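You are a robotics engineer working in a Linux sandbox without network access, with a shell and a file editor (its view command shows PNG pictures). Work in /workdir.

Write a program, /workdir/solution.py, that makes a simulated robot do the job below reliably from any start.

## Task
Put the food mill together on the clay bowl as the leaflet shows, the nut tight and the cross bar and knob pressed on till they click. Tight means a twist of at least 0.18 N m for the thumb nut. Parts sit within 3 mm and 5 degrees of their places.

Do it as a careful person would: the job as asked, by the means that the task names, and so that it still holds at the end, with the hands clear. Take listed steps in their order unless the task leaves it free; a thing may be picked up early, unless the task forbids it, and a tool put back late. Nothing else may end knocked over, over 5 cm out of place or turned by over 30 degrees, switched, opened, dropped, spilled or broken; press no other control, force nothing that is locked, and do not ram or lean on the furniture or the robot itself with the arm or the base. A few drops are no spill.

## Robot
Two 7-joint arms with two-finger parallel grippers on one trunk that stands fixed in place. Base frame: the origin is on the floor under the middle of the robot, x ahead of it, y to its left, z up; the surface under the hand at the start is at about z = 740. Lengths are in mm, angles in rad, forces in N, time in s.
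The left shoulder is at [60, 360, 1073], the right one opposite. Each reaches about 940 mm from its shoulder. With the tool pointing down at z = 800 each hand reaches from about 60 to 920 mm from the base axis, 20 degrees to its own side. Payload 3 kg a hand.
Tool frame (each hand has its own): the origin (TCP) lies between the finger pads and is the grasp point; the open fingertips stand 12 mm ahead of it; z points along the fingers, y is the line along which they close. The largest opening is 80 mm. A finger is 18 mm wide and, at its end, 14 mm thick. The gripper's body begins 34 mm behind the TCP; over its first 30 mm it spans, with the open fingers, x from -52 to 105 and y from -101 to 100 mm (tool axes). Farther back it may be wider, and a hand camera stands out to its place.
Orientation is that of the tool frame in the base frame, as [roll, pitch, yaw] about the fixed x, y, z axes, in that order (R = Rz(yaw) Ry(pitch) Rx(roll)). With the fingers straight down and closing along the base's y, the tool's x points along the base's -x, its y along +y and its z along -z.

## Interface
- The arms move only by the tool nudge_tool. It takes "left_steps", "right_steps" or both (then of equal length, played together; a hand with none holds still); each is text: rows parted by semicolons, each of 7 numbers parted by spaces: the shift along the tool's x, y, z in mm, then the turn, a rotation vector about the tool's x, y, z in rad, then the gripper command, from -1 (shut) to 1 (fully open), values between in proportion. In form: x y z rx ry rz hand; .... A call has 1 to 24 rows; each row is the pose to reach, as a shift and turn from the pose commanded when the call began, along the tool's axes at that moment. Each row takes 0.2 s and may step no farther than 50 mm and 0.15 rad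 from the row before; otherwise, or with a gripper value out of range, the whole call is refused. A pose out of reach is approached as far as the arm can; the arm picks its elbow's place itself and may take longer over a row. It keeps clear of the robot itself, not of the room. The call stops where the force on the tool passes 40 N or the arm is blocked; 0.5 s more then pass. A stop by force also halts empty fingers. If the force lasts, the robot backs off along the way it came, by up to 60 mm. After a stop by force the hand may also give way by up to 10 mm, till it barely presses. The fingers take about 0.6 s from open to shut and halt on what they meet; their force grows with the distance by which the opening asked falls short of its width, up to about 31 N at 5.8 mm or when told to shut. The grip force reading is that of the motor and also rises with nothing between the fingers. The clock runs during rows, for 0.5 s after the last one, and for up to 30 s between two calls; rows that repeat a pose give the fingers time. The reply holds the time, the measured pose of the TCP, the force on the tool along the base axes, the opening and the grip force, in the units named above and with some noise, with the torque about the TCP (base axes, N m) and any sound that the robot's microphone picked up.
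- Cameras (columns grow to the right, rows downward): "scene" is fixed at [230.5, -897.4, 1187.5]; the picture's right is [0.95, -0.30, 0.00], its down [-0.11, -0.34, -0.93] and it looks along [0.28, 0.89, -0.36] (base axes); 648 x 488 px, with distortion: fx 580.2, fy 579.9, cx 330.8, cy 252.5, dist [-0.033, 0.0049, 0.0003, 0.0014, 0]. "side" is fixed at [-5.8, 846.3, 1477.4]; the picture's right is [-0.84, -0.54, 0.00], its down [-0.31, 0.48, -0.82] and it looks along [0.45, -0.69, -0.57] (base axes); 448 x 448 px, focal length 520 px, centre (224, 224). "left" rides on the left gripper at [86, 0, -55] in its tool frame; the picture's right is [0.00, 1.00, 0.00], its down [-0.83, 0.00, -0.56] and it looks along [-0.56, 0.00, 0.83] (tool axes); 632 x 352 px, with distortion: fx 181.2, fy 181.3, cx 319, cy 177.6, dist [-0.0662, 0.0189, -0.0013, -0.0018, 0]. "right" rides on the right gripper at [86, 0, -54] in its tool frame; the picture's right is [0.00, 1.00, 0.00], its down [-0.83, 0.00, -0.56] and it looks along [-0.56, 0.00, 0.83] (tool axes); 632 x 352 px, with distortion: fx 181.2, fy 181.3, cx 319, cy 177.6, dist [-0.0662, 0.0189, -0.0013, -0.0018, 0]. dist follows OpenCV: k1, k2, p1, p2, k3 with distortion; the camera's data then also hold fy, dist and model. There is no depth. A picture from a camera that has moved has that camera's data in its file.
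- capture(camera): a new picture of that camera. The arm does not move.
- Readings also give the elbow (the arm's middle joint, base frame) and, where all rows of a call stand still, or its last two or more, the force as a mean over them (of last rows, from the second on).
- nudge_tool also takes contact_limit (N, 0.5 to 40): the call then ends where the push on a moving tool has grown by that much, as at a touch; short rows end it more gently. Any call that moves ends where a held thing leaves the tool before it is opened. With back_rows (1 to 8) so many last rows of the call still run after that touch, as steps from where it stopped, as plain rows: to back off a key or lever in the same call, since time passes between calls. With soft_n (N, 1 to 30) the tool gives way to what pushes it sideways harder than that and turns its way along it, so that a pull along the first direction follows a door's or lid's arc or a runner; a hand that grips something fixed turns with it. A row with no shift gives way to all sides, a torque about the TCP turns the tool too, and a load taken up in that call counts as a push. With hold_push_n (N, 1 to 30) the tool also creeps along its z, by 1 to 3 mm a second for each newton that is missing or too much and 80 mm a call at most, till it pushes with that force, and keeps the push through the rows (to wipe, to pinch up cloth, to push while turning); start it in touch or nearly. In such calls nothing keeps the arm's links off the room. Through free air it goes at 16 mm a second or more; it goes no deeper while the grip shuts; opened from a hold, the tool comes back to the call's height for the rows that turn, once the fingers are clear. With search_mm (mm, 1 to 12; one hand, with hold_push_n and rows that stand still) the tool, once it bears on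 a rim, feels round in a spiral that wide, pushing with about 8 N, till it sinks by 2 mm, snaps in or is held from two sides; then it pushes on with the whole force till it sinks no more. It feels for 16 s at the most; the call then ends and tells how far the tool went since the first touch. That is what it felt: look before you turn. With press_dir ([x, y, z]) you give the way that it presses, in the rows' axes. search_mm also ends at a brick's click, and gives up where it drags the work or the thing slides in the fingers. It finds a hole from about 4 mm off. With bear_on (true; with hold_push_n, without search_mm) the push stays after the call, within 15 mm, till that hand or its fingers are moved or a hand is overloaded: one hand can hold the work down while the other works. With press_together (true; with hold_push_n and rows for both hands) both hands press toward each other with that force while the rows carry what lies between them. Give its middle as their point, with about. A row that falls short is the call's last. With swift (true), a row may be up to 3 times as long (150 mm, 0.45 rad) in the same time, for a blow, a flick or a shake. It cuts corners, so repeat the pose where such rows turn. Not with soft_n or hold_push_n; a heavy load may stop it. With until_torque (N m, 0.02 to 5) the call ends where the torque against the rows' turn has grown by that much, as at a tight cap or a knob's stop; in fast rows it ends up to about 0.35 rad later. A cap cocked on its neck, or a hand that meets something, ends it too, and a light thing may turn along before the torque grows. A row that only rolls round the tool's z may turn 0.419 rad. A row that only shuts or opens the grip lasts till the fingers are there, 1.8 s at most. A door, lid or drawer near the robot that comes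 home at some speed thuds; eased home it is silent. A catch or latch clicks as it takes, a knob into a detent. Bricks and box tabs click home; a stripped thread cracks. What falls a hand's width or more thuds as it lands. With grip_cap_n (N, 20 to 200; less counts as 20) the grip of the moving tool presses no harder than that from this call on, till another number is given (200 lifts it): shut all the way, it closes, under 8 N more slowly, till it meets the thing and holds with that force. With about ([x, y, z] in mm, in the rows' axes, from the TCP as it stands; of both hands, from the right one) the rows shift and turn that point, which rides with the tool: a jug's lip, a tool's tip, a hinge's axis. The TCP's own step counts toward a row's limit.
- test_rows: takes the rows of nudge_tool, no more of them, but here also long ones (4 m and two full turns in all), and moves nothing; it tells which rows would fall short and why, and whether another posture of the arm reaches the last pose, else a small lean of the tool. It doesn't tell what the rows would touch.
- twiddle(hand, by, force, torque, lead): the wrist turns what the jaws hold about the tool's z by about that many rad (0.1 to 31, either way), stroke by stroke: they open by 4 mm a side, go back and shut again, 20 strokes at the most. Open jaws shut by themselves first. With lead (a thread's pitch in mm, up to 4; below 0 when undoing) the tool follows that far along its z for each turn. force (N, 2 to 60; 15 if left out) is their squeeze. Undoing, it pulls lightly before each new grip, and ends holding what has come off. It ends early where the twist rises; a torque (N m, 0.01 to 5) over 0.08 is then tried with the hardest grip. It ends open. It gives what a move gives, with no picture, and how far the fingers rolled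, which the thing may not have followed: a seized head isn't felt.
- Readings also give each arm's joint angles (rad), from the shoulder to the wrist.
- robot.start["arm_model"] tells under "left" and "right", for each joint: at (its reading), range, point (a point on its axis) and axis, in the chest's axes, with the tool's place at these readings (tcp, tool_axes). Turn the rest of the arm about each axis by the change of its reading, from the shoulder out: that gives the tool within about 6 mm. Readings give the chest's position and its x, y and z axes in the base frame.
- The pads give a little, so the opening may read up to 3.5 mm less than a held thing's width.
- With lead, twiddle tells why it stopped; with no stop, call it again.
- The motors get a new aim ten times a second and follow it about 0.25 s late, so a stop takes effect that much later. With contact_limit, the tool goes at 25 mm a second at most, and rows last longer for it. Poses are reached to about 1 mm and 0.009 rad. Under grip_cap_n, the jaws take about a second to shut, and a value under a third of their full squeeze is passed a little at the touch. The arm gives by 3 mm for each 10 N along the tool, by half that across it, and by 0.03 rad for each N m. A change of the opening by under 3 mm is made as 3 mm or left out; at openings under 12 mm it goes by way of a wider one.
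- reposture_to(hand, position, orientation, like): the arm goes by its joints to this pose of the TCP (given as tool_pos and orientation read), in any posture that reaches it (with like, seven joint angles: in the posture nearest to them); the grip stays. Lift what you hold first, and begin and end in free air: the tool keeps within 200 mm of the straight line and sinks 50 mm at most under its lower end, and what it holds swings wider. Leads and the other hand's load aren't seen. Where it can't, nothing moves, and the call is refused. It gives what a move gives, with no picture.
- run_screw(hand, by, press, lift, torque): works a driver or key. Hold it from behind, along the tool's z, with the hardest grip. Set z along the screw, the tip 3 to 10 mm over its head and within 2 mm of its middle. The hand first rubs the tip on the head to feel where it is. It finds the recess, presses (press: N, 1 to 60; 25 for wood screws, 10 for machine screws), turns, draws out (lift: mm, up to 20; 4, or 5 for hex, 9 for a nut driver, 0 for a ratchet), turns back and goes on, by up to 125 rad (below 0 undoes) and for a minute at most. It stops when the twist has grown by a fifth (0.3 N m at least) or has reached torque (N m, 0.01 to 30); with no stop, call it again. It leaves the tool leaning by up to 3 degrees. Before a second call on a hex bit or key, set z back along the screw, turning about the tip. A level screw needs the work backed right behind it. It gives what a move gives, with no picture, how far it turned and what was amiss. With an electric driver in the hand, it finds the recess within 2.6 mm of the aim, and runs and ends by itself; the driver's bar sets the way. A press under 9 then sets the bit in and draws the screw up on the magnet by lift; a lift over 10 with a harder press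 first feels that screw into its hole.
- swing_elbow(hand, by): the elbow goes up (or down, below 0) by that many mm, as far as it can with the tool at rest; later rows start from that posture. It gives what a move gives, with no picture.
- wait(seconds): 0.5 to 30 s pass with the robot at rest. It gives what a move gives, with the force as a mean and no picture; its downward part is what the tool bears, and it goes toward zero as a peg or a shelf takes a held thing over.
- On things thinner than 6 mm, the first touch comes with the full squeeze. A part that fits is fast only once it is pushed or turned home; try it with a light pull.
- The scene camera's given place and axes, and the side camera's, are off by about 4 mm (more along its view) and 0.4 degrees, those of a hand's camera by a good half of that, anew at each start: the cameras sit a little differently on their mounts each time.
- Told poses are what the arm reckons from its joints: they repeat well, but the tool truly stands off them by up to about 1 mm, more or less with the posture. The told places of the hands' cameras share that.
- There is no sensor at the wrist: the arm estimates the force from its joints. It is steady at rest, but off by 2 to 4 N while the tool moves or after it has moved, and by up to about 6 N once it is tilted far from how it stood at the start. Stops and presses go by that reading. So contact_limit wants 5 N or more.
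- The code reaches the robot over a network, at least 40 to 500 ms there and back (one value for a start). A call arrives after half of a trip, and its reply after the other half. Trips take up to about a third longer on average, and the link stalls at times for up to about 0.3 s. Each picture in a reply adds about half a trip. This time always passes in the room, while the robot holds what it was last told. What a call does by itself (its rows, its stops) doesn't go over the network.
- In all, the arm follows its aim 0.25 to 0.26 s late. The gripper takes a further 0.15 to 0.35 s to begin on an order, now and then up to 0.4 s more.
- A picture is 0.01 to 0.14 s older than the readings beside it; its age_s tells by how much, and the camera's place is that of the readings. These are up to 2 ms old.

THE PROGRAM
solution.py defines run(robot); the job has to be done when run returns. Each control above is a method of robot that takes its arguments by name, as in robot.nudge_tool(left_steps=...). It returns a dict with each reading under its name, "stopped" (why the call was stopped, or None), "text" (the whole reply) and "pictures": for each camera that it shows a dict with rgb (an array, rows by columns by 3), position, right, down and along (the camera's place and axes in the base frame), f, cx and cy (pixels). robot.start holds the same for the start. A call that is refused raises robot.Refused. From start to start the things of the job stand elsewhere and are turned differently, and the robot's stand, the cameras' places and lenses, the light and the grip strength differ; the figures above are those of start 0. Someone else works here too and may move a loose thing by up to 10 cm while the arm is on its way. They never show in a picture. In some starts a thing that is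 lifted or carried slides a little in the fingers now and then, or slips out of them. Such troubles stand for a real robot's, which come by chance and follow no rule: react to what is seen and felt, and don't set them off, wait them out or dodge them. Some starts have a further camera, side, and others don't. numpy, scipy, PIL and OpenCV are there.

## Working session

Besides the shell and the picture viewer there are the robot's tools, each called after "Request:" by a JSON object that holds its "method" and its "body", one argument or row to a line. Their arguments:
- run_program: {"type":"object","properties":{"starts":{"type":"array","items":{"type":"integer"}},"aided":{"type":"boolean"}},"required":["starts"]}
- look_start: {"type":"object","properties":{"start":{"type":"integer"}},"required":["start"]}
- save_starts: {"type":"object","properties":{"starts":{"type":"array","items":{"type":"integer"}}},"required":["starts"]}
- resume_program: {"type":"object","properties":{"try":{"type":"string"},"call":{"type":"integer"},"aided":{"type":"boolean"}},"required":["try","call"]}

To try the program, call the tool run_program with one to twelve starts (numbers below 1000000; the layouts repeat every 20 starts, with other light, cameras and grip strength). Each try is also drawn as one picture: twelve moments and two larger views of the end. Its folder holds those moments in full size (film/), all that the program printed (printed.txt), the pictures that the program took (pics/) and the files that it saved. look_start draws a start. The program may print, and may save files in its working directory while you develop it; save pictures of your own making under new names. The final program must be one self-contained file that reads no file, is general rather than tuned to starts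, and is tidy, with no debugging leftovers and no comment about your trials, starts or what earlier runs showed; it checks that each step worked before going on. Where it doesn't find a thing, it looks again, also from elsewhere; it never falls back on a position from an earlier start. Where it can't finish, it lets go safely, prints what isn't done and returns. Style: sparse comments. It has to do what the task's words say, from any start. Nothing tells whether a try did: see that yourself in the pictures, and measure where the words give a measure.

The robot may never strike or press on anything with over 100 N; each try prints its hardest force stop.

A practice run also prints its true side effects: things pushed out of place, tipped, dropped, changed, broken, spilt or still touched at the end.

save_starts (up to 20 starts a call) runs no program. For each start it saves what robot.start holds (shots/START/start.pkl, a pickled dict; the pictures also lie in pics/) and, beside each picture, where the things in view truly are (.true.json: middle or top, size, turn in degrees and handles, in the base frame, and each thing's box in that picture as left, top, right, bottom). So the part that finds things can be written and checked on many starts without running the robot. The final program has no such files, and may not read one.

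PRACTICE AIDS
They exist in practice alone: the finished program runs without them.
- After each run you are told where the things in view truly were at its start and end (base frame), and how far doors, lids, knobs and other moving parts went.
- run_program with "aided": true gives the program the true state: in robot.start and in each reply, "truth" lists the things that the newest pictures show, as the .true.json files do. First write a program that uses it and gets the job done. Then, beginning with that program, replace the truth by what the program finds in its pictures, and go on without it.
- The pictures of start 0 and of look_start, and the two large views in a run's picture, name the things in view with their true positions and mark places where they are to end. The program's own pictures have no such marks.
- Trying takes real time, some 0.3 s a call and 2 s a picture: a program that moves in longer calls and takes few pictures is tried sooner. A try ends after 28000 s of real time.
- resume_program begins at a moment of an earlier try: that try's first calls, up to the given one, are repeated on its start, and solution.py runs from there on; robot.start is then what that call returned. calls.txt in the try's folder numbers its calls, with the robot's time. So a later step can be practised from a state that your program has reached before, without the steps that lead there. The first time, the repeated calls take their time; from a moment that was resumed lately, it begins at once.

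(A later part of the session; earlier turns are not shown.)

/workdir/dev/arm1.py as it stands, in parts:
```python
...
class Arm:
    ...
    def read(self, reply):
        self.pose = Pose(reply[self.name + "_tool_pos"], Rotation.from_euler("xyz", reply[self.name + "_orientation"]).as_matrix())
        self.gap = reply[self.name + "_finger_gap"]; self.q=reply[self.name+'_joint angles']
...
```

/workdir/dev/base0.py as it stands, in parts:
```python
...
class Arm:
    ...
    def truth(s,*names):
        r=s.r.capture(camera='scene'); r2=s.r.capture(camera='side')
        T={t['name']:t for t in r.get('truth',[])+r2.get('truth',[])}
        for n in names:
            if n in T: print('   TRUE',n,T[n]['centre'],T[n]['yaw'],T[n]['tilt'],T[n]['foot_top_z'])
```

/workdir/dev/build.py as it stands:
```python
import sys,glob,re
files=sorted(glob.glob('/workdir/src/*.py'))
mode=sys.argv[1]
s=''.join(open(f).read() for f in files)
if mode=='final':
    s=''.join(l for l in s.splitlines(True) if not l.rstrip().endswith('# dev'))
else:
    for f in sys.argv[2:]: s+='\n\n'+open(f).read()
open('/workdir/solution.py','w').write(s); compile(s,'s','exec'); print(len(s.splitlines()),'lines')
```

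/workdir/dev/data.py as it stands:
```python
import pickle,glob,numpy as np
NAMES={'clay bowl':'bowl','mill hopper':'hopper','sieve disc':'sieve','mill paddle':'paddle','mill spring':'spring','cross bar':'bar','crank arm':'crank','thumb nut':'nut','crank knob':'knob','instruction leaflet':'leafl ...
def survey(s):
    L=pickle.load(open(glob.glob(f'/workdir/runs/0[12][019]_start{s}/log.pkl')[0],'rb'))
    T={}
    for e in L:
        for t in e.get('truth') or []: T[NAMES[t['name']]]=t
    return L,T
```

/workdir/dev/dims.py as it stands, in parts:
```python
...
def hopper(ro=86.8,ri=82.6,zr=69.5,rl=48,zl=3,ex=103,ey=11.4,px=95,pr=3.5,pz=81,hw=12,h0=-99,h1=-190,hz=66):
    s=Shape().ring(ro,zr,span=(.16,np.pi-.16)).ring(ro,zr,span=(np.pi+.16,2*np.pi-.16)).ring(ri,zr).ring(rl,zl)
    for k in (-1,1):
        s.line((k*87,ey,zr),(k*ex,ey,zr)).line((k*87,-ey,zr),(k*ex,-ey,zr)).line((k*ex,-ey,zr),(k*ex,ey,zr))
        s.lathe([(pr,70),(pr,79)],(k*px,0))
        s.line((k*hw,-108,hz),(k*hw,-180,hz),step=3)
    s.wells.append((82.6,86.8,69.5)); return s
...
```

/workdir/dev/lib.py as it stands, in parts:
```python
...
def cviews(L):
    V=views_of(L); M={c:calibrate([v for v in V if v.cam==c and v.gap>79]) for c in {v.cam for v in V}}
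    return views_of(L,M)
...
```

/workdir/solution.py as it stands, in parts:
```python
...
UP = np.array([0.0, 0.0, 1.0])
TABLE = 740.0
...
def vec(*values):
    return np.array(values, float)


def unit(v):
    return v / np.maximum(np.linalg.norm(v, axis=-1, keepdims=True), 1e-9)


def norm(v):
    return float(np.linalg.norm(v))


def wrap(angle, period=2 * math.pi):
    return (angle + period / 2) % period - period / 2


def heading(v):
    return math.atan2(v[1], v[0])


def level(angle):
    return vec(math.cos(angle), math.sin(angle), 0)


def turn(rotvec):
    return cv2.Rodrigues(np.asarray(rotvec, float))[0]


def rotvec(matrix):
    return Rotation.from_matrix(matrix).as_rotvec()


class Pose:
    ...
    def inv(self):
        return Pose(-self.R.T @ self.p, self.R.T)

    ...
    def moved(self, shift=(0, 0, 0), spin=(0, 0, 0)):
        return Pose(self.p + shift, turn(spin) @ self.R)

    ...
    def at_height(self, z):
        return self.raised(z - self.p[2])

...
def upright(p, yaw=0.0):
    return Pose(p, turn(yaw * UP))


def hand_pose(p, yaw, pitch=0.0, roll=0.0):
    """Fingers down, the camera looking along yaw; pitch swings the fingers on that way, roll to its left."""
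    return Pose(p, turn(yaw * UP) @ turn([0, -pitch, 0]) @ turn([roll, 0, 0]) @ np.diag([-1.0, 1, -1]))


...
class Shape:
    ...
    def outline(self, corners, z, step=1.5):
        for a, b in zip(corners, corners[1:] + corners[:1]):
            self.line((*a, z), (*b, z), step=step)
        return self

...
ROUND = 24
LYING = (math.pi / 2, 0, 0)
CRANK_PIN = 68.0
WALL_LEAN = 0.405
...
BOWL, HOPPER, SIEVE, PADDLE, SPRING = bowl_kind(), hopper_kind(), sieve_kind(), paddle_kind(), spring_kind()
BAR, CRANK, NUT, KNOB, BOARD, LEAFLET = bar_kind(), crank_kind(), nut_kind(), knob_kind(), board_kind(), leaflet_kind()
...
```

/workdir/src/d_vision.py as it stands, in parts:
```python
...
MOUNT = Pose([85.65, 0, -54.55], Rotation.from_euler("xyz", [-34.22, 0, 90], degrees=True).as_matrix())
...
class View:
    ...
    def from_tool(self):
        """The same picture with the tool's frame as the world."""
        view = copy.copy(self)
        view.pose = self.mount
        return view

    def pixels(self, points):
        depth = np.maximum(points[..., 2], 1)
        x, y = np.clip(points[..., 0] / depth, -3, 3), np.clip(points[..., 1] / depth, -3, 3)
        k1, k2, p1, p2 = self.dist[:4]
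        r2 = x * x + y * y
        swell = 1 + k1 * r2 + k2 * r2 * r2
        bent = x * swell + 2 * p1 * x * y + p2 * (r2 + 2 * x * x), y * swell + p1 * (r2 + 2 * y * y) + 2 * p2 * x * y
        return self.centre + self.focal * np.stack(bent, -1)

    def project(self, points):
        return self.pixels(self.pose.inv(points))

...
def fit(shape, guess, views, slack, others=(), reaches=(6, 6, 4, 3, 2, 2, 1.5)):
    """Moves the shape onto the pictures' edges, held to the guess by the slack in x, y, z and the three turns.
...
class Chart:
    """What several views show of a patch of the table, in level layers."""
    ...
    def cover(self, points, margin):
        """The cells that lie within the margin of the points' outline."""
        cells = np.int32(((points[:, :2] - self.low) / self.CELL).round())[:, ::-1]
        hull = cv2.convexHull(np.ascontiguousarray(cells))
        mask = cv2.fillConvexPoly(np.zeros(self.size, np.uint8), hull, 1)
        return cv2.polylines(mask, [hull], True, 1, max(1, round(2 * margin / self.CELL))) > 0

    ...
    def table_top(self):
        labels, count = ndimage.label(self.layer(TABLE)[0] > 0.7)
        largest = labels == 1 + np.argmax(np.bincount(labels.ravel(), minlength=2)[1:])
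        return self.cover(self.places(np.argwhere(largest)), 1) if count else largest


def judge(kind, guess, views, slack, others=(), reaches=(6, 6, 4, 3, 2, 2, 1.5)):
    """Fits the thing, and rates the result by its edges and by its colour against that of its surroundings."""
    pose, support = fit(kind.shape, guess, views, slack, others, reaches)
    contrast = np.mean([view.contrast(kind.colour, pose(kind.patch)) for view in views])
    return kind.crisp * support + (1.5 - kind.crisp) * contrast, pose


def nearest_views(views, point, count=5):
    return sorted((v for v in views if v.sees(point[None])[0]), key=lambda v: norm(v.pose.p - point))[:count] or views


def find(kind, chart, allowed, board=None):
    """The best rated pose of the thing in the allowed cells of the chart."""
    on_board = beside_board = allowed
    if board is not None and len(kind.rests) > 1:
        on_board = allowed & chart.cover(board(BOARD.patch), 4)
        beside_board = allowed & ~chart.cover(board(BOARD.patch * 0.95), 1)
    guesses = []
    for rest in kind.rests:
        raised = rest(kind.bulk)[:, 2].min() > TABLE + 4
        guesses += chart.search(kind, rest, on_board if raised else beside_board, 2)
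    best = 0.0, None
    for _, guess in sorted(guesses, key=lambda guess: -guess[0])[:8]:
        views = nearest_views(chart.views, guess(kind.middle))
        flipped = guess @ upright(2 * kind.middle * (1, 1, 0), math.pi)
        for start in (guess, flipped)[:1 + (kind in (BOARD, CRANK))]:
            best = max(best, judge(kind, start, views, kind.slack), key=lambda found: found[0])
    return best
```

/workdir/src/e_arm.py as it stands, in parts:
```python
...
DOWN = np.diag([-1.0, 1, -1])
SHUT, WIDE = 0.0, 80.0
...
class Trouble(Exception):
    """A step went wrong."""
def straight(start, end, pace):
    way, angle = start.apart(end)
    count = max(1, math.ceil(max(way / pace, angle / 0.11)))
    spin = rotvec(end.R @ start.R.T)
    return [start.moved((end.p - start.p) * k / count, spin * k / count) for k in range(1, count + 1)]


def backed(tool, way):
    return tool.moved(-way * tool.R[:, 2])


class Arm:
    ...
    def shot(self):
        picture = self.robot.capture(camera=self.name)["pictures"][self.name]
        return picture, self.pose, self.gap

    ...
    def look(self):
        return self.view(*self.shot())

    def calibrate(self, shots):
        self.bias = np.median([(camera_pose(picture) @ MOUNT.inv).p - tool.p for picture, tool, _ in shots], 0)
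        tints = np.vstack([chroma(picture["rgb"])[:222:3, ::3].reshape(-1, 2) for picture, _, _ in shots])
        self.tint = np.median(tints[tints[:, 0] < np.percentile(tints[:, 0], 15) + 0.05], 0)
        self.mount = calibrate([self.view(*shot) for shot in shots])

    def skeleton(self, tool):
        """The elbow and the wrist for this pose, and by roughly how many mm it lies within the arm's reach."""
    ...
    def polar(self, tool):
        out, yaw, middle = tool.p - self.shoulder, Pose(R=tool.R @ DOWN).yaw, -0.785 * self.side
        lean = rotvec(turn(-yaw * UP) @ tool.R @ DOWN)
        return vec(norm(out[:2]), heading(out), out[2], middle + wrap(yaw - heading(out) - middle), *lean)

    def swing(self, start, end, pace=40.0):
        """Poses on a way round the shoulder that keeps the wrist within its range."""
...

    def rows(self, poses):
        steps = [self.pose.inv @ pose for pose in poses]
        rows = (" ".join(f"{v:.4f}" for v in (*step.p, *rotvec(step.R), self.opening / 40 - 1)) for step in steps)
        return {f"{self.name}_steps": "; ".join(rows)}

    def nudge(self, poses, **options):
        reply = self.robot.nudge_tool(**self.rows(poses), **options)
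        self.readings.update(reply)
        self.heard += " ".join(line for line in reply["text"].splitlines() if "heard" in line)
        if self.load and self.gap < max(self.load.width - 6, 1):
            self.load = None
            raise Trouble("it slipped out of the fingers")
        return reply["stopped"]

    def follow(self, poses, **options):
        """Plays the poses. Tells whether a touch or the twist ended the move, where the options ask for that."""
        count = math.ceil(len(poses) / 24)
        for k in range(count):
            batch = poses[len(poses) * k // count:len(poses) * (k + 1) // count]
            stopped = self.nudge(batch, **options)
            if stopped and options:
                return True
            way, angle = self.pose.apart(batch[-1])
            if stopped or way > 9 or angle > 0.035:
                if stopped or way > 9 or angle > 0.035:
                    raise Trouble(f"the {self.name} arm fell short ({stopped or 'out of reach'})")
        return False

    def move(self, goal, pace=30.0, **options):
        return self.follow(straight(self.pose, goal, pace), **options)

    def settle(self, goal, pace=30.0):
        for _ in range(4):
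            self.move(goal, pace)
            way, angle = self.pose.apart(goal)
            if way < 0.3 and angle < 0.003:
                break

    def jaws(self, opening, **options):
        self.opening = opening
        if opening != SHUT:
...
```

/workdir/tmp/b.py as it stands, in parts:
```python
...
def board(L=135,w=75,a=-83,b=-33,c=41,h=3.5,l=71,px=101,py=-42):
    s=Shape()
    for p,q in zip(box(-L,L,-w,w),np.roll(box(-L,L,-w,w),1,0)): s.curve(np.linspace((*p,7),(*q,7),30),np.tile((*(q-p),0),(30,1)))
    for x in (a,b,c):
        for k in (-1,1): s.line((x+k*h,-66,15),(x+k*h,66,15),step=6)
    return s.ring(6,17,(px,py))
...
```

```bash
cd /workdir
python3 - <<'E'
s=open('/workdir/src/e_arm.py').read()
a=s.index('    def rows(self'); 
s=s[:a]+'''    def rows(self, poses):
        rows, last = [], np.zeros(3)
        for step in (self.pose.inv @ pose for pose in poses):
            spin = rotvec(step.R)
            last = min(spin, spin - 2 * math.pi * unit(spin), key=lambda s: norm(s - last))
            rows.append(" ".join(f"{v:.4f}" for v in (*step.p, *last, self.opening / 40 - 1)))
        return {f"{self.name}_steps": "; ".join(rows)}

    def reaches(self, *stations):
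        poses = [pose for a, b in zip((self.pose, *stations), stations) for pose in self.swing(a, b, 260)]
        try:
            return "short" not in self.robot.test_rows(**self.rows(poses))["text"]
        except self.robot.Refused:
            return False

    def nudge(self, poses, **options):
        try:
            reply = self.robot.nudge_tool(**self.rows(poses), **options)
        except self.robot.Refused as refusal:
            raise Trouble(f"a move was refused: {refusal}") from None
        self.readings.update(reply)
        self.heard += " ".join(line for line in reply["text"].splitlines() if "heard" in line)
        log_call(self, poses, options, reply)  # dev
        if self.load and self.gap < max(self.load.width - 5, 1):
            self.load = None
            raise Trouble("it slipped out of the fingers")
        return reply["stopped"]

    def follow(self, poses, **options):
        """Plays the poses, and tells whether a limit given in the options ended the move."""
        count = math.ceil(len(poses) / 24)
        for k in range(count):
            batch = poses[len(poses) * k // count:len(poses) * (k + 1) // count]
            stopped = self.nudge(batch, **options)
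            if stopped and options:
                return True
            way, angle = self.pose.apart(batch[-1])
            if stopped or way > 9 or angle > 0.035:
                raise Trouble(f"the {self.name} arm fell short: {stopped or 'out of reach'}")
        return False

    def move(self, goal, pace=30.0, **options):
        return self.follow(straight(self.pose, goal, pace), **options)

    def settle(self, goal, pace=30.0):
        for _ in range(4):
            self.move(goal, pace)
            way, angle = self.pose.apart(goal)
            if way < 0.3 and angle < 0.003:
                break

    def jaws(self, opening, **options):
        self.opening = opening
        if opening != SHUT:
            self.load = None
        self.nudge([self.pose] * 2, **options)
'''
s=s.replace('''        out, yaw, middle = tool.p - self.shoulder, Pose(R=tool.R @ DOWN).yaw, -0.785 * self.side''','''        out, yaw, middle = tool.p - self.shoulder, Pose(R=tool.R @ DOWN).yaw, -0.785 * self.side''')
open('/workdir/src/e_arm.py','w').write(s)
s=open('/workdir/src/d_vision.py').read()
s=s.replace('''    def pixels(self''','''    def without(self, points):
        """The same picture, blind within the points' outline."""
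        view = copy.copy(self)
        hull = cv2.convexHull(np.int32(self.project(points).clip(-500, 1500).round()))
        view.clear = cv2.polylines(cv2.fillConvexPoly(self.clear.copy(), hull, 0), [hull], True, 0, 7)
        return view

    def pixels(self''')
a=s.index('def find(')
s=s[:a]+'''def find(kind, chart, allowed, board=None, last=None):
    """The best rated pose of the thing in the allowed cells of the chart."""
    on_board = beside_board = allowed
    if board is not None and len(kind.rests) > 1:
        on_board = allowed & chart.cover(board(BOARD.patch), 4)
        beside_board = allowed & ~chart.cover(board(BOARD.patch * 0.95), 1)
    guesses = []
    for rest in kind.rests:
        raised = rest(kind.bulk)[:, 2].min() > TABLE + 4
        guesses += chart.search(kind, rest, on_board if raised else beside_board, 2)
    guesses = [guess for _, guess in sorted(guesses, key=lambda guess: -guess[0])[:6]]
    if kind in (BOARD, CRANK):
        guesses += [guess @ upright(2 * kind.middle * (1, 1, 0), math.pi) for guess in guesses]
    rated = [judge(kind, guess, nearest_views(chart.views, guess(kind.middle)), kind.slack)
             for guess in guesses + [last] * (last is not None)]
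    return max(rated, key=lambda found: found[0], default=(0.0, None))
'''
open('/workdir/src/d_vision.py','w').write(s)
E
cat > src/f_plan.py <<'E'


# ---------------------------------------------------------------- grips and clearance

class Part:
    """How a thing is held, and where it goes.

    Its seat is given in its base's frame. It may first touch at lead above the seat, and has gone in at leeway.
    """

    def __init__(self, kind, width, grips, base, seat, lead, leeway, clicks=False):
        self.kind, self.width, self.grips, self.opening = kind, width, grips, max(width + 13, 24)
        self.base, self.seat, self.lead, self.leeway, self.clicks = base, upright(seat), lead, leeway, clicks


def stem_grips(z, steep_z=None):
    grips = []
    for yaw in np.linspace(0, 2 * math.pi, ROUND, endpoint=False):
        grips += [(hand_pose((0, 0, z), yaw, pitch), 8 * pitch ** 2 + abs(pitch)) for pitch in (0, 0.2, -0.2, -0.45)]
        if steep_z:
            grips += [(backed(hand_pose((0, 0, steep_z), yaw, pitch), 6.5), 6) for pitch in (0.75, -0.8, -1.05, -1.2)]
    return grips


def flat_grips(places):
    return [(hand_pose((x, 0, z + 6 * abs(pitch)), yaw, pitch), cost + 8 * pitch ** 2 + abs(pitch))
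            for x, z, cost in places for yaw in (0, math.pi) for pitch in (0, 0.2, -0.2, -0.45)]


def wall_grips():
    return [(hand_pose(78.2 * level(a) + 57 * UP, a + side * math.pi / 2, 0, side * WALL_LEAN), abs(math.cos(a)))
            for a in np.radians([*range(30, 151, 15), 210, 225, 240, 300, 315, 330]) for side in (-1, 1)]


PARTS = {part.kind: part for part in (
    Part(HOPPER, 3.8, wall_grips(), BOWL, (0, 0, 51), 16, 5),
    Part(SIEVE, 12, stem_grips(24), HOPPER, (0, 0, 3), 16, 16),
    Part(PADDLE, 12, stem_grips(64), SIEVE, (0, 0, 3), 20, 6),
    Part(SPRING, 19.4, stem_grips(33, 28), PADDLE, (0, 0, 28), 66, 9),
    Part(BAR, 24, flat_grips([(0, 13, 0), (22, 13, 2), (-22, 13, 2)]), HOPPER, (0, 0, 70), 30, 7.5, clicks=True),
    Part(CRANK, 18, flat_grips([(26, 13.5, 0), (36, 13.5, 0.2), (46, 13.5, 0.6), (30, 15.5, 1)]),
         PADDLE, (0, 0, 74), 20, 3.5),
    Part(NUT, 25.4, stem_grips(14.5), PADDLE, (0, 0, 88), 6, 2.2),
    Part(KNOB, 31, stem_grips(28, 28), CRANK, (CRANK_PIN, 0, 8), 20, 9, clicks=True))}


def box_gap(points, low, high):
    return math.sqrt((np.maximum(np.maximum(low - points, points - high), 0) ** 2).sum(1).min(initial=1e6))


def clearance(arm, tool, opening, cloud):
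    """How far the fingertips, and the rest of the hand and the forearm, stay from the cloud and the table."""
    half = opening / 2
    boxes = np.array([((-9.5, half, -6), (9.5, half + 14, 10)), ((-10.5, half + 7, -34), (10.5, half + 27, -9)),
                      ((-26, 0, -100), (26, 102, -34)), ((-52, 0, -85), (-26, 25, -42)),
                      ((26, 0, -105), (80, 8, -66)), ((-50, 0, -250), (70, 90, -102))])
    elbow, wrist, _ = arm.skeleton(tool)
    balls = [(tool((93, 0, -66)), 20)] + [(wrist + way * unit(elbow - wrist), 66) for way in (0, 90, 180)]
    points = tool.inv(cloud)
    points = points[(np.abs(points[:, :2]) < 150).all(1) & (points[:, 2] < 60)]
    points[:, 1] = np.abs(points[:, 1])
    up = tool.R[2] * (1, -np.sign(tool.R[2, 1]), 1)
    gaps = [min(box_gap(points, *ends), tool.p[2] + (ends * up).min(0).sum() - TABLE) for ends in boxes]
    for centre, radius in balls:
        near = cloud[cloud[:, 2] > centre[2] - radius - 50]
        gaps.append(min(box_gap(near, centre, centre), centre[2] - TABLE) - radius)
    return min(gaps[:2]), min(gaps[2:])


def strain(arm, tool, opening, cloud):
    """How awkward the pose is: infinite where it is out of reach or too close to anything."""
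    ease = min(arm.skeleton(pose)[2] for pose in (tool, tool.raised(70)))
    if ease < 0 or tool.R[2, 2] > -0.3:
        return math.inf
    tips, body = np.min([clearance(arm, pose, opening, cloud) for pose in (tool, backed(tool, 45))], 0)
    if tips < 1 or body < 4:
        return math.inf
    return 25 / (ease + 8) + 2 / min(tips, 5) + 15 / min(body, 40) + (1 + tool.R[2, 2])


def holding_poses(shaft, towards):
    """The hand that forks the crank's pin, and the one that turns the nut, for the paddle at shaft."""
    fork = hand_pose(shaft + 72 * level(towards) + 99 * UP, towards + math.pi, 1.05)
    return fork, hand_pose(shaft + 101.5 * UP, towards)
E
cat > src/g_job.py <<'E'


# ---------------------------------------------------------------- the scene

SURVEY = ((380, 110, 0), (680, 130, 0), (760, 430, 0), (600, 470, -1.2))
SECOND_SURVEY = ((450, 0, 0.6), (620, 20, -0.6), (700, 290, 0.6), (420, 330, -0.7))
THINGS = (BOWL, HOPPER, BOARD, LEAFLET, BAR, SIEVE, PADDLE, KNOB, NUT, CRANK, SPRING)
SURE = 0.52


class Scene:
    """Where the things were last seen, and which of them belong to the mill by now."""

    def __init__(self):
        self.poses, self.mill, self.table = {}, [], None

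    def cloud(self, near=None, without=(), poses=None):
        poses = {**self.poses, **(poses or {})}
        points = np.vstack([np.zeros((0, 3))] + [pose(k.bulk) for k, pose in poses.items() if k not in without])
        return points if near is None else points[np.linalg.norm(points[:, :2] - near[:2], axis=1) < 420]

    def others(self, kind):
        return [(other.shape, self.poses[other]) for other in self.mill if other is not kind]

    def search(self, kind, chart, known):
        allowed = chart.cover(self.table, 4)
        for other in known:
            alike = other.colour == kind.colour or (kind is SPRING and other is not BOARD)
            if other is not kind and (alike or other in (BOWL, HOPPER, LEAFLET)):
                allowed &= ~chart.cover(self.poses[other](other.bulk * (0.8 if other is BOWL else 1)), 4)
        rating, pose = find(kind, chart, allowed, self.poses.get(BOARD), self.poses.get(kind))
        note("search", kind, rating, pose)  # dev
        return pose if rating > SURE else None

    def survey(self, views):
        chart = Chart(views, (150, -700), (1150, 800))
        if self.table is None:
            self.table = chart.places(np.argwhere(chart.table_top()))
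        known = list(self.mill)
        for kind in THINGS:
            pose = None if kind in self.mill else self.search(kind, chart, known)
            if pose is not None:
                self.poses[kind] = pose
                known.append(kind)
        self.poses = {kind: self.poses[kind] for kind in known}

    def spot(self, kind, views):
        """Looks for a loose thing round its last place. The newest view has to show it, too."""
        middle = self.poses[kind](kind.middle)[:2]
        pose = self.search(kind, Chart(views, middle - 160, middle + 160), self.poses)
        if pose is not None:
            self.poses[kind] = pose
        return pose is not None and judge(kind, pose, views[-1:], np.zeros(6), reaches=(2,))[0] > 0.7 * SURE

    def spot_mill(self, views):
        """Measures the hopper on the bowl, and takes the parts in it along."""
        last, slack = self.poses[HOPPER], (5, 5, 1, 0.004, 0.004, 0.1)
        pose, support = fit(HOPPER.shape, last, views, slack, self.others(HOPPER))
        note("mill", HOPPER, support, pose)  # dev
        if support < 0.33:
            chart = Chart(views, last.p[:2] - 160, last.p[:2] + 160)
            guesses = chart.search(HOPPER, upright(last.p * UP), np.ones(chart.size, bool))
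            fits = [fit(HOPPER.shape, guess, views, slack, self.others(HOPPER)) for _, guess in guesses]
            pose, support = max(fits + [(pose, support)], key=lambda found: found[1])
        if support < 0.25:
            raise Trouble("the mill is not where it was")
        pose = upright(pose.p, pose.yaw)
        for kind in self.mill:
            if kind is not BOWL or norm(pose.p - last.p) > 12:
                self.poses[kind] = pose @ last.inv @ self.poses[kind]

    def refine(self, kind, views, slack):
        pose, support = fit(kind.shape, self.poses[kind], views, slack, self.others(kind), (4, 3, 2, 2, 1.5))
        note("refine", kind, support, pose)  # dev
        if support > 0.25:
            self.poses[kind] = pose
        return support > 0.25

    def seats(self, part):
        """The poses in which the part is in its place."""
        seat = self.poses[part.base] @ part.seat
        yaw = self.mill_yaw(part.kind)
        return [upright(seat.p, yaw + 2 * math.pi * k / part.kind.turns) for k in range(part.kind.turns)]

    def mill_yaw(self, kind):
        if kind is HOPPER:
            return self.hopper_yaw
        yaw = self.poses[HOPPER].yaw
        return yaw + wrap(self.poses[PADDLE].yaw - yaw, math.pi / 2) if kind is CRANK else yaw


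# ---------------------------------------------------------------- the job

STROKE = 0.73
NUDGES = [(0, 0)] + [tuple(r * level(a + r)[:2]) for r in (1.1, 2.1) for a in np.arange(4) * math.pi / 2]


class Job:
    def __init__(self, robot):
        readings = dict(robot.start)
        self.arms = [Arm(robot, name, readings) for name in ("left", "right")]
        self.scene = Scene()

    # ---- getting about

    def fits_through(self, arm, tool, cloud, margin):
        gaps = list(clearance(arm, tool, arm.gap, cloud))
        if arm.load:
            bulk, pose = arm.load.kind.bulk, tool @ arm.held
            gaps += [box_gap(pose.inv(cloud), bulk.min(0), bulk.max(0)), pose(bulk)[:, 2].min() - TABLE]
        return min(gaps) > margin

    def obstacles(self, arm, near=None):
        return self.scene.cloud(near, [arm.load.kind] if arm.load else [])

    def travel(self, arm, goal):
        start, cloud, pace = arm.pose, self.obstacles(arm), 28.0 if arm.load else 40.0
        far = norm((goal.p - start.p)[:2]) > 110 or start.apart(goal)[1] > 0.5
        hang = start.p[2] - (start @ arm.held)(arm.load.kind.bulk)[:, 2].min() if arm.load else 12
        z = max(start.p[2], goal.p[2], (TABLE + 110 + hang) * far, 1075 * (LEAFLET not in self.scene.poses and far))
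        while True:
            across = arm.swing(start.at_height(z), goal.at_height(z), pace)
            if z > 1120 or all(self.fits_through(arm, pose, cloud, 22 if far else 10) for pose in across):
                break
            z += 20
        rise = straight(start, start.at_height(z), pace) + [start.at_height(z)] if z > start.p[2] + 5 else []
        drop = across[-1:] + straight(across[-1], goal, 25) if z > goal.p[2] + 5 else []
        arm.follow(rise + across + drop)

    def park(self, arm):
        if arm.pose.apart(arm.rest)[0] > 20:
            self.travel(arm, arm.rest)

    def make_way(self, arm):
        for other in self.arms:
            if other is not arm:
                self.park(other)

    def look_from(self, arm, tool, offsets):
        """Views from beside and above the tool pose, each as far up as it takes to be clear."""
        views, cloud = [], self.obstacles(arm, tool.p)
        for aside, above in offsets:
            pose = tool.moved(aside * unit(tool.R[:, 1] * (1, 1, 0)) + above * UP)
            while arm.skeleton(pose)[2] < 0 and norm((pose.p - arm.shoulder)[:2]) > 500:
                pose = pose.moved(8 * unit((arm.shoulder - pose.p) * (1, 1, 0)))
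                if norm(pose.p - tool.p) > 160:
                    break
            while pose.p[2] < 1100 and not self.fits_through(arm, pose, cloud, 12):
                pose = pose.raised(10)
            self.travel(arm, pose)
            views.append(arm.look())
        return views

    def survey(self, stations=SURVEY):
        views = []
        for arm in self.arms:
            self.make_way(arm)
            arm.opening, shots = WIDE, []
            for x, y, yaw in stations:
                self.travel(arm, hand_pose((x, y * arm.side, 1075), yaw * arm.side, -0.17))
                shots.append(arm.shot())
            self.park(arm)
            shots.append(arm.shot())
            if arm.mount is MOUNT:
                arm.calibrate(shots)
            views += [arm.view(*shot) for shot in shots]
        self.scene.survey(views)

    def require(self, *kinds):
        for stations in (SURVEY, SECOND_SURVEY, None):
            missing = [kind.name for kind in kinds if kind not in self.scene.poses]
            if not missing:
                return
            if stations is None:
                raise Trouble(f"the {missing[0]} was not found")
            self.survey(stations)

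    # ---- planning

    def options(self, part, start, goals, poses=None):
        """Ways to take the part from start to one of the goals, the easiest first."""
        kind, costs, options = part.kind, {}, []
        clouds = {"from": self.scene.cloud(start.p, poses={**(poses or {}), kind: start})}
        if goals:
            clouds["to"] = self.scene.cloud(goals[0].p, [kind], poses)

        def cost(arm, tool, where):
            key = (arm.name, where, *np.round([*tool.p, *30 * tool.R.ravel()]))
            if key not in costs:
                costs[key] = strain(arm, tool, part.opening, clouds[where])
            return costs[key]

        fallen = start.tilt > 0.6
        starts = [start] + [start @ Pose(2 * kind.middle * UP, turn([math.pi, 0, 0]))] * (fallen and kind is SPRING)
        for arm, pose, (grip, bother) in itertools.product(self.arms, starts, part.grips):
            if (bother >= 6) == fallen and (taking := bother + cost(arm, pose @ grip, "from")) < math.inf:
                ends = [(cost(arm, (goal @ grip).raised(self.release_height(part, grip, goal) + 3), "to"), goal)
                        for goal in goals] or [(0, None)]
                placing, goal = min(ends, key=lambda end: end[0])
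                if placing < math.inf:
                    options.append((taking + placing, arm, pose @ grip, grip, goal))
        return sorted(options, key=lambda option: option[0])

    @staticmethod
    def release_height(part, grip, goal):
        """How far above its seat the part is let go, where the hand would otherwise meet the hopper."""
        if goal.p[2] < TABLE + 30:
            return 0.0
        if part.kind is SIEVE:
            return 11.5 + 120 * abs(grip.R[2, 0])
        return 42.0 if part.kind is SPRING and grip.R[2, 2] > -0.8 else 30 * abs(grip.R[2, 0]) * (part.kind is SPRING)

    def free_places(self, part):
        """Poses on bare table, far from other things and within reach of both arms."""
        kind, hull = part.kind, cv2.convexHull(np.float32(self.scene.table))
        cloud, radius = self.scene.cloud(without=[kind])[::3], np.linalg.norm(kind.bulk[:, :2], axis=1).max()
        rated = []
        for x, y in itertools.product(range(300, 860, 35), range(-420, 421, 35)):
            room = (np.linalg.norm(cloud[:, :2] - (x, y), axis=1) - 0.7 * np.minimum(cloud[:, 2] - TABLE, 100)).min()
            reach = max(norm(arm.shoulder[:2] - (x, y)) for arm in self.arms)
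            if room > radius + 15 and cv2.pointPolygonTest(hull, (x, y), True) > radius + 25:
                rated.append((max(reach - 700, 0) - min(room - radius, 70), x, y))
        chosen = []
        for _, x, y in sorted(rated):
            if all(math.dist((x, y), place) > 100 for place in chosen):
                chosen.append((x, y))
        count = ROUND // 2 if kind.turns < ROUND else ROUND
        return [[upright((x, y, TABLE), 2 * math.pi * k / count) for k in range(count)] for x, y in chosen[:6]]

    def first_in_reach(self, part, options):
        for _, arm, tool, grip, goal in options[:60:3]:
            self.make_way(arm)
            end = (goal @ grip).raised(self.release_height(part, grip, goal))
            if arm.reaches(tool.raised(110), tool, tool.raised(110), end.raised(80), end):
                return arm, tool, grip, goal
        return None

    def plan(self, part):
        """A way straight to the part's seat, else to a place on the table from which there is one."""
        start, seats = self.scene.poses[part.kind], self.scene.seats(part)
        direct = self.options(part, start, seats)
        note("options", part.kind, [(round(o[0], 1), o[1].name) for o in direct[:2]])  # dev
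        if choice := self.first_in_reach(part, [option for option in direct if option[0] < 5 + 7 * (start.tilt > 0.6)]):
            return choice
        relays = []
        for places in self.free_places(part):
            for goals in [places] if part.kind.turns == ROUND else [[place] for place in places]:
                if there := self.options(part, start, goals):
                    onward = self.options(part, there[0][-1], seats)
                    relays += [(onward[0][0] + option[0], *option[1:]) for option in there[:6] if onward]
            if len(relays) > 10:
                break
        note("relays", part.kind, [(round(o[0], 1), o[1].name) for o in sorted(relays, key=lambda o: o[0])[:2]])  # dev
        if choice := self.first_in_reach(part, sorted(direct + relays, key=lambda option: option[0])):
            return choice
        raise Trouble(f"no way to take the {part.kind.name}")

    def teams(self, shaft, towards, cloud):
        """The arms that could hold the crank and turn the nut, the easiest pair first."""
        fork, wrench = holding_poses(shaft, towards)
        teams = []
        for holder, turner in itertools.permutations(self.arms):
            cost = strain(holder, fork, 30, cloud) + strain(holder, backed(fork, 50), 30, cloud)
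            cost += max(strain(turner, wrench.moved(spin=k * STROKE * UP), 36, cloud) for k in (-1, 1))
            cost += abs(wrap(heading(holder.shoulder - shaft) - towards)) ** 2
            cost += 4 * max(0, math.cos(heading(turner.shoulder - shaft) - towards))
            teams += [(cost, holder, turner)] * (cost < math.inf)
        return sorted(teams, key=lambda team: team[0])

    def choose_hopper_yaw(self):
        """The crank has to point at an arm that can hold it, and the handle must not bar the way to the parts."""
        scene, rated = self.scene, []
        seat = (scene.poses[BOWL] @ PARTS[HOPPER].seat).p
        for yaw in np.linspace(-math.pi, math.pi, 24, endpoint=False):
            mill = {HOPPER: upright(seat, yaw)}
            teams = self.teams(seat + 6 * UP, yaw, scene.cloud(seat, [k for k in PARTS if k is not HOPPER], mill))
            if not teams:
                continue
            cost, bulk = teams[0][0], mill[HOPPER](HOPPER.bulk[::4])
            for kind in (k for k in PARTS if k is not HOPPER and k in scene.poses):
                points = scene.poses[kind](kind.bulk[::4])
                apart = np.linalg.norm(points[:, None, :2] - bulk[:, :2], axis=2).min()
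                if apart < 130:
                    taking = self.options(PARTS[kind], scene.poses[kind], [], mill)
                    cost += min(taking[0][0] if taking else 20, 20) - 1.5 + 30 * (apart < 8)
            placing = self.options(PARTS[HOPPER], scene.poses[HOPPER], list(mill.values()))
            rated.append((cost + min(placing[0][0] if placing else 8, 8), yaw, teams[0][1]))
        note("yaws", [(round(c, 1), round(math.degrees(y))) for c, y, _ in sorted(rated, key=lambda r: r[0])[:4]])  # dev
        for _, yaw, holder in sorted(rated, key=lambda r: r[0]):
            fork = holding_poses(seat + 6 * UP, yaw)[0]
            if holder.reaches(backed(fork, 50).raised(60), backed(fork, 50), fork):
                scene.hopper_yaw = yaw
                return
        raise Trouble("no arm could hold the crank")

    # ---- taking and placing

    def take(self, part):
        """Picks the part up, and tells with which arm and where it is to go."""
        kind, scene = part.kind, self.scene
        for _ in range(4):
            self.require(kind)
            arm, tool, grip, goal = self.plan(part)
            expected = scene.poses[kind]
            arm.opening = part.opening
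            views = self.look_from(arm, tool, ((-35, 85), (35, 85), (0, 45)))
            if not scene.spot(kind, views):
                if not scene.spot(kind, self.look_from(arm, tool, ((40, 170), (-40, 150)))):
                    del scene.poses[kind]
                continue
            seen = self.alike(kind, scene.poses[kind], expected)
            tool = seen @ expected.inv @ tool
            shift, angle = seen.apart(expected)
            if shift < 15 and angle < 0.25 and strain(arm, tool, part.opening, scene.cloud(tool.p)) < math.inf:
                break
        else:
            raise Trouble(f"the {kind.name} was not in sight")
        arm.settle(backed(tool, 30))
        note("grasp", kind, tool)  # dev
        if arm.move(tool, 3.5, contact_limit=7) and norm(arm.pose.p - tool.p) > 3:
            raise Trouble(f"something is in the way to the {kind.name}")
        arm.held = grip.inv @ (tool.inv @ arm.pose).inv.inv.inv if False else (arm.pose.inv @ tool) @ grip.inv
        arm.jaws(SHUT, grip_cap_n=200)
        if not max(part.width - 4, 1.5) < arm.gap < part.width + 3:
            raise Trouble(f"the fingers missed the {kind.name}")
        arm.load = part
        arm.move(arm.pose.raised(25), 6)
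        return arm, goal

    @staticmethod
    def alike(kind, pose, reference):
        """Of the poses that look the same as this one, the nearest to the reference."""
        poses = [pose] + [pose @ Pose(2 * kind.middle * UP, turn([math.pi, 0, 0]))] * (kind is SPRING)
        pose = min(poses, key=lambda p: norm(p.R[:, 2] - reference.R[:, 2]))
        twist = (pose.inv @ reference).yaw
        return pose @ upright((0, 0, 0), twist - (kind.turns < ROUND) * wrap(twist, 2 * math.pi / kind.turns))

    def check_load(self, arm, views):
        """Measures how the part sits in the fingers."""
        kind, views = arm.load.kind, [view.from_tool() for view in views]
        spin = 0.05 if kind is PADDLE else 0.02
        snug = fit(kind.shape, arm.held, views, (0.5, 0.4, 0.5, 0.01, 0.02, spin), reaches=(4, 3, 2, 2, 1.5))
        note("snug", kind, snug[1], arm.held, snug[0])  # dev
        slid = [fit(kind.shape, (Pose((x, 0, z), turn([0, pivot, 0])) @ arm.held), views, (3, 0.4, 3, 0.01, 0.1, spin))
                for x, z, pivot in ((0, 0, 0), (0, 5, 0), (4, 2, 0), (-4, 2, 0), (0, 2, 0.2), (0, 2, -0.2))]
        slid = max(slid, key=lambda found: found[1])
        note("slid", kind, slid[1], arm.held, slid[0])  # dev
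        arm.held = slid[0] if slid[1] > 1.15 * snug[1] + 0.03 and kind is not SPRING else snug[0]

    def set_down(self, arm, goal):
        part = arm.load
        self.check_load(arm, self.look_from(arm, goal @ arm.held.inv, ((0, 40),)))
        tool = goal @ arm.held.inv
        arm.move(tool.raised(10))
        arm.move(tool.raised(-4), 1.5, contact_limit=6)
        self.let_go(arm)

    def let_go(self, arm):
        part = arm.load
        self.scene.poses[part.kind] = arm.pose @ arm.held
        arm.jaws(part.opening)
        arm.move(backed(arm.pose, 45), 12)

    def insert(self, arm, goal):
        part, scene = arm.load, self.scene
        kind = part.kind
        hover = max(part.lead, scene.cloud(without=set(THINGS) - {BOWL, *scene.mill})[:, 2].max() - goal.p[2]) + 14
        views = self.look_from(arm, goal @ arm.held.inv, ((-32, hover + 10), (32, hover + 10), (0, hover)))
        self.check_load(arm, views)
        views = [view.without((view.tool @ arm.held)(kind.bulk)) for view in views]
        if kind is HOPPER:
            scene.spot(BOWL, views)
        else:
            scene.spot_mill(views)
            if part.base is not HOPPER:
                scene.refine(part.base, views, (0.7, 0.7, 0.3, 0.003, 0.003, 0.05))
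        seat = min(scene.seats(part), key=lambda pose: pose.apart(goal)[1])
        tool = seat @ arm.held.inv
        above = self.release_height(part, arm.held.inv, seat)
        note("seat", kind, seat, tool)  # dev
        arm.settle(tool.raised(hover))
        for nudge in NUDGES:
            aim = tool.moved((*nudge, 0))
            arm.settle(aim.raised(part.lead + 4), 12)
            arm.move(aim.raised(above or -1.5), 1.8, contact_limit=6)
            short = arm.pose.p[2] - tool.p[2]
            note("down", kind, nudge, short)  # dev
            if short < max(part.leeway, above + 4):
                break
            arm.move(arm.pose.raised(part.lead + 4 - short), 5)
        else:
            raise Trouble(f"the {kind.name} does not go on")
        if part.clicks:
            self.press_home(arm)
        self.let_go(arm)
        scene.poses[kind] = seat
        return tool

    def press_home(self, arm):
        arm.heard = ""
        for limit in (10, 14, 18, 22, 26, 30):
            arm.move(arm.pose.raised(-6 - 0.35 * limit), 1.2, contact_limit=limit)
            note("press", limit, arm.heard, arm.pose)  # dev
            if "snap" in arm.heard or "click" in arm.heard:
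                return
        raise Trouble("it did not click")

    def confirm(self, arm, part, tool):
        """Checks from two sides that the part sits in its place."""
        kind, scene = part.kind, self.scene
        views = self.look_from(arm, tool, ((35, 70), (-35, 70)))
        seat = scene.poses[kind]
        if kind is HOPPER:
            scene.mill = [BOWL]
        else:
            scene.spot_mill(views)
        pose, support = fit(kind.shape, seat, views, (2, 2, 2, 0.03, 0.03, 0.1), scene.others(kind))
        note("confirm", kind, support, seat, pose)  # dev
        scene.poses[kind] = seat if kind is SPRING else upright((*pose.p[:2], seat.p[2]), pose.yaw)
        scene.mill.append(kind)

    def mount(self, part):
        for _ in range(8):
            try:
                arm, goal = self.take(part)
                if goal.p[2] < TABLE + 30:
                    self.set_down(arm, goal)
                    continue
                self.confirm(arm, part, self.insert(arm, goal))
                return
            except Trouble as trouble:
                print(f"{part.kind.name}: {trouble}")
                raise  # dev
        raise Trouble(f"the {part.kind.name} is not in its place")

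    def assemble(self):
        self.require(BOWL, HOPPER)
        self.choose_hopper_yaw()
        for kind, part in PARTS.items():
            self.mount(part)
            if kind is NUT:
                return  # dev
E
cat > dev/hooks.py <<'E'
import pickle,time
LOG=[]; OUT=open('log.txt','w'); JOB=[None]; TRUTH={}; NCALL=[0]
NAMES={'clay bowl':'bowl','mill hopper':'hopper','sieve disc':'sieve','mill paddle':'paddle','mill spring':'spring','cross bar':'bar','crank arm':'crank','thumb nut':'nut','crank knob':'knob','instruction leaflet':'leaflet','wide drying board':'board'}
def fmt(x):
    if isinstance(x,Pose):
        z=x.R[:,2]*np.sign(x.R[2,2]); yaw=x.yaw if x.R[2,2]>0 else Pose(R=x.R@DOWN).yaw
        return '(%.1f %.1f %.1f y%.1f t%.1f,%.1f)'%(*x.p,math.degrees(yaw),math.degrees(z[0]),math.degrees(z[1]))
    if isinstance(x,Kind): return x.name
    if isinstance(x,(float,np.floating)): return '%.2f'%x
    if isinstance(x,(tuple,list,np.ndarray)): return '['+' '.join(fmt(v) for v in x)+']'
    return str(x)
def true_of(kind):
    t=TRUTH.get(kind.name)
    if not t: return ''
    c=np.array(t['centre'],float); y=math.radians(t['yaw']); m={'hopper':(0,-42.5),'crank':(33.7,0)}.get(kind.name,(0,0)); c[:2]-=turn(y*UP)[:2,:2]@m
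    return ' TRUE(%.1f %.1f %.0f y%.0f t%s)'%(c[0],c[1],t['foot_top_z'][0],t['yaw'],t['tilt'])
def note(*a):
    t=JOB[0].arms[0].readings['time_s']; k=[x for x in a if isinstance(x,Kind)]
    print('%6.1f #%d'%(t,NCALL[0]),*map(fmt,a),true_of(k[0]) if k and a[0] not in('snug','slid','options','relays') else '',file=OUT,flush=True)
    LOG.append(dict(tag='note',a=[(x.p,x.R) if isinstance(x,Pose) else x.name if isinstance(x,Kind) else x for x in a if not isinstance(x,Arm)]))
def log_call(arm,poses,options,reply):
    ex=[l[:200] for l in reply['text'].split('\n') if not l.startswith(('left_','right_','chest','time_s','left joints','right joints'))]
    w,a=arm.pose.apart(poses[-1])
    print('      . %6.1f #%d %s n%d %s err %.1f %.3f gap %.1f F%s %s %s'%(reply['time_s'],NCALL[0],arm.name[0],len(poses),fmt(arm.pose),w,a,arm.gap,reply[arm.name+'_force'],options or '',ex or ''),file=OUT,flush=True)
class Spy:
    def __init__(s,r): s._r=r; s.start=r.start; s.Refused=r.Refused
    def __getattr__(s,n):
        f=getattr(s._r,n)
        def g(**k):
            NCALL[0]+=1; r=f(**k)
            if n=='capture':
                for t in r.get('truth') or []: TRUTH[NAMES[t['name']]]=t
                a=[a for a in JOB[0].arms if a.name==k['camera']]
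                if a: a=a[0]; LOG.append(dict(tag='pic',n=NCALL[0],cam=a.name,pic=r['pictures'][a.name],p=a.pose.p,R=a.pose.R,gap=a.gap,truth=r.get('truth'),load=a.load and a.load.kind.name,held=a.load and (a.held.p,a.held.R)))
            return r
        return g
def run(robot):
    job=JOB[0]=Job(Spy(robot)); t0=time.process_time()
    try:
        job.assemble()
    except Trouble as e: print('UNFINISHED',e)
    finally:
        pickle.dump(LOG+[dict(tag='cal',arms={a.name:(a.mount.p,a.bias,a.tint) for a in job.arms})],open('log.pkl','wb')); print('cpu %.0f'%(time.process_time()-t0))
E
python3 - <<'E'
s=open('/workdir/src/g_job.py').read()
s=s.replace("arm.held = grip.inv @ (tool.inv @ arm.pose).inv.inv.inv if False else (arm.pose.inv @ tool) @ grip.inv","arm.held = arm.pose.inv @ tool @ grip.inv")
open('/workdir/src/g_job.py','w').write(s)
E
cat > tmp/plan.py <<'E'
exec(open('dev/lib.py').read())
TR=pickle.load(open('tmp/truth.pkl','rb'))
def note(*a): pass
class Fake:
    class Refused(Exception): pass
    def __init__(s): s.start={'chest position':[0,0,1073]}
def true_pose(k,t):
    R=turn(np.radians(t['yaw'])*UP)
    if k is SPRING and t['tilt']>45: R=turn(np.radians(95)*UP)@turn(LYING); return Pose(vec(*t['centre'])-R@k.middle,R)
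    if k is CRANK and t['tilt']>2:
        return None
    p=vec(*t['centre'])-R@k.middle; p[2]=t['foot_top_z'][0]; return Pose(p,R)
Arm.reaches=lambda s,*a:True
Job.make_way=lambda s,a:None
for s in map(int,sys.argv[1:]):
    job=Job(Fake()); sc=job.scene; t0=time.process_time()
    fn=f'tmp/scene{s}.pkl'
    try: P,sc.table=pickle.load(open(fn,'rb')); sc.poses={k:Pose(*P[k.name]) for k in THINGS if k.name in P}
    except FileNotFoundError:
        sc.survey(cviews(survey(s+20)[0])); pickle.dump(({k.name:(p.p,p.R) for k,p in sc.poses.items()},sc.table),open(fn,'wb'))
    for k in THINGS:
        if k not in sc.poses: sc.poses[k]=true_pose(k,TR[s][k.name])
        elif k is not SPRING and TR[s][k.name]['tilt']<2: sc.poses[k]=upright((*sc.poses[k].p[:2],TR[s][k.name]['foot_top_z'][0]),sc.poses[k].yaw)
    t0=time.process_time()
    try:
        job.choose_hopper_yaw(); out=f'{s} yaw {np.degrees(sc.hopper_yaw):.0f} {time.process_time()-t0:.0f}s:'
        for k,part in PARTS.items():
            for _ in range(3):
                t0=time.process_time(); arm,tool,grip,goal=job.plan(part); sc.poses[k]=goal
                c=strain(arm,goal.raised(3+job.release_height(part,grip,goal))@grip,part.opening,sc.cloud(goal.p,[k]))
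                out+=f" {k.name[:3]}{arm.name[0].upper()}"+(f" p{np.arcsin(-grip.R[2,0]):.1f}" if abs(grip.R[2,0])>.01 else '')+('>tab' if goal.p[2]<770 else '')+f"({time.process_time()-t0:.0f}s)"
                if goal.p[2]>770: break
    except Trouble as e: out+=f' FAIL {e}'
    print(out,flush=True)
E
(python3 tmp/plan.py 0 1 2 3 4 5 6 7 8 9 > tmp/o1.txt 2>&1 & python3 tmp/plan.py 10 11 12 13 14 15 16 17 18 19 > tmp/o2.txt 2>&1; wait); cat tmp/o1.txt tmp/o2.txt
```

```text
Traceback (most recent call last):
  File "/workdir/tmp/plan.py", line 26, in <module>
    job.choose_hopper_yaw(); out=f'{s} yaw {np.degrees(sc.hopper_yaw):.0f} {time.process_time()-t0:.0f}s:'
    ~~~~~~~~~~~~~~~~~~~~~^^
  File "/workdir/src/g_job.py", line 276, in choose_hopper_yaw
    teams = self.teams(seat + 6 * UP, yaw, scene.cloud(seat, [k for k in PARTS if k is not HOPPER], mill))
  File "/workdir/src/g_job.py", line 267, in teams
    teams += [(cost, holder, turner)] * (cost < math.inf)
             ~~~~~~~~~~~~~~~~~~~~~~~~~^~~~~~~~~~~~~~~~~~~
TypeError: can't multiply sequence by non-int of type 'numpy.bool'
Traceback (most recent call last):
  File "/workdir/tmp/plan.py", line 26, in <module>
    job.choose_hopper_yaw(); out=f'{s} yaw {np.degrees(sc.hopper_yaw):.0f} {time.process_time()-t0:.0f}s:'
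    ~~~~~~~~~~~~~~~~~~~~~^^
  File "/workdir/src/g_job.py", line 276, in choose_hopper_yaw
    teams = self.teams(seat + 6 * UP, yaw, scene.cloud(seat, [k for k in PARTS if k is not HOPPER], mill))
  File "/workdir/src/g_job.py", line 267, in teams
    teams += [(cost, holder, turner)] * (cost < math.inf)
             ~~~~~~~~~~~~~~~~~~~~~~~~~^~~~~~~~~~~~~~~~~~~
TypeError: can't multiply sequence by non-int of type 'numpy.bool'
```

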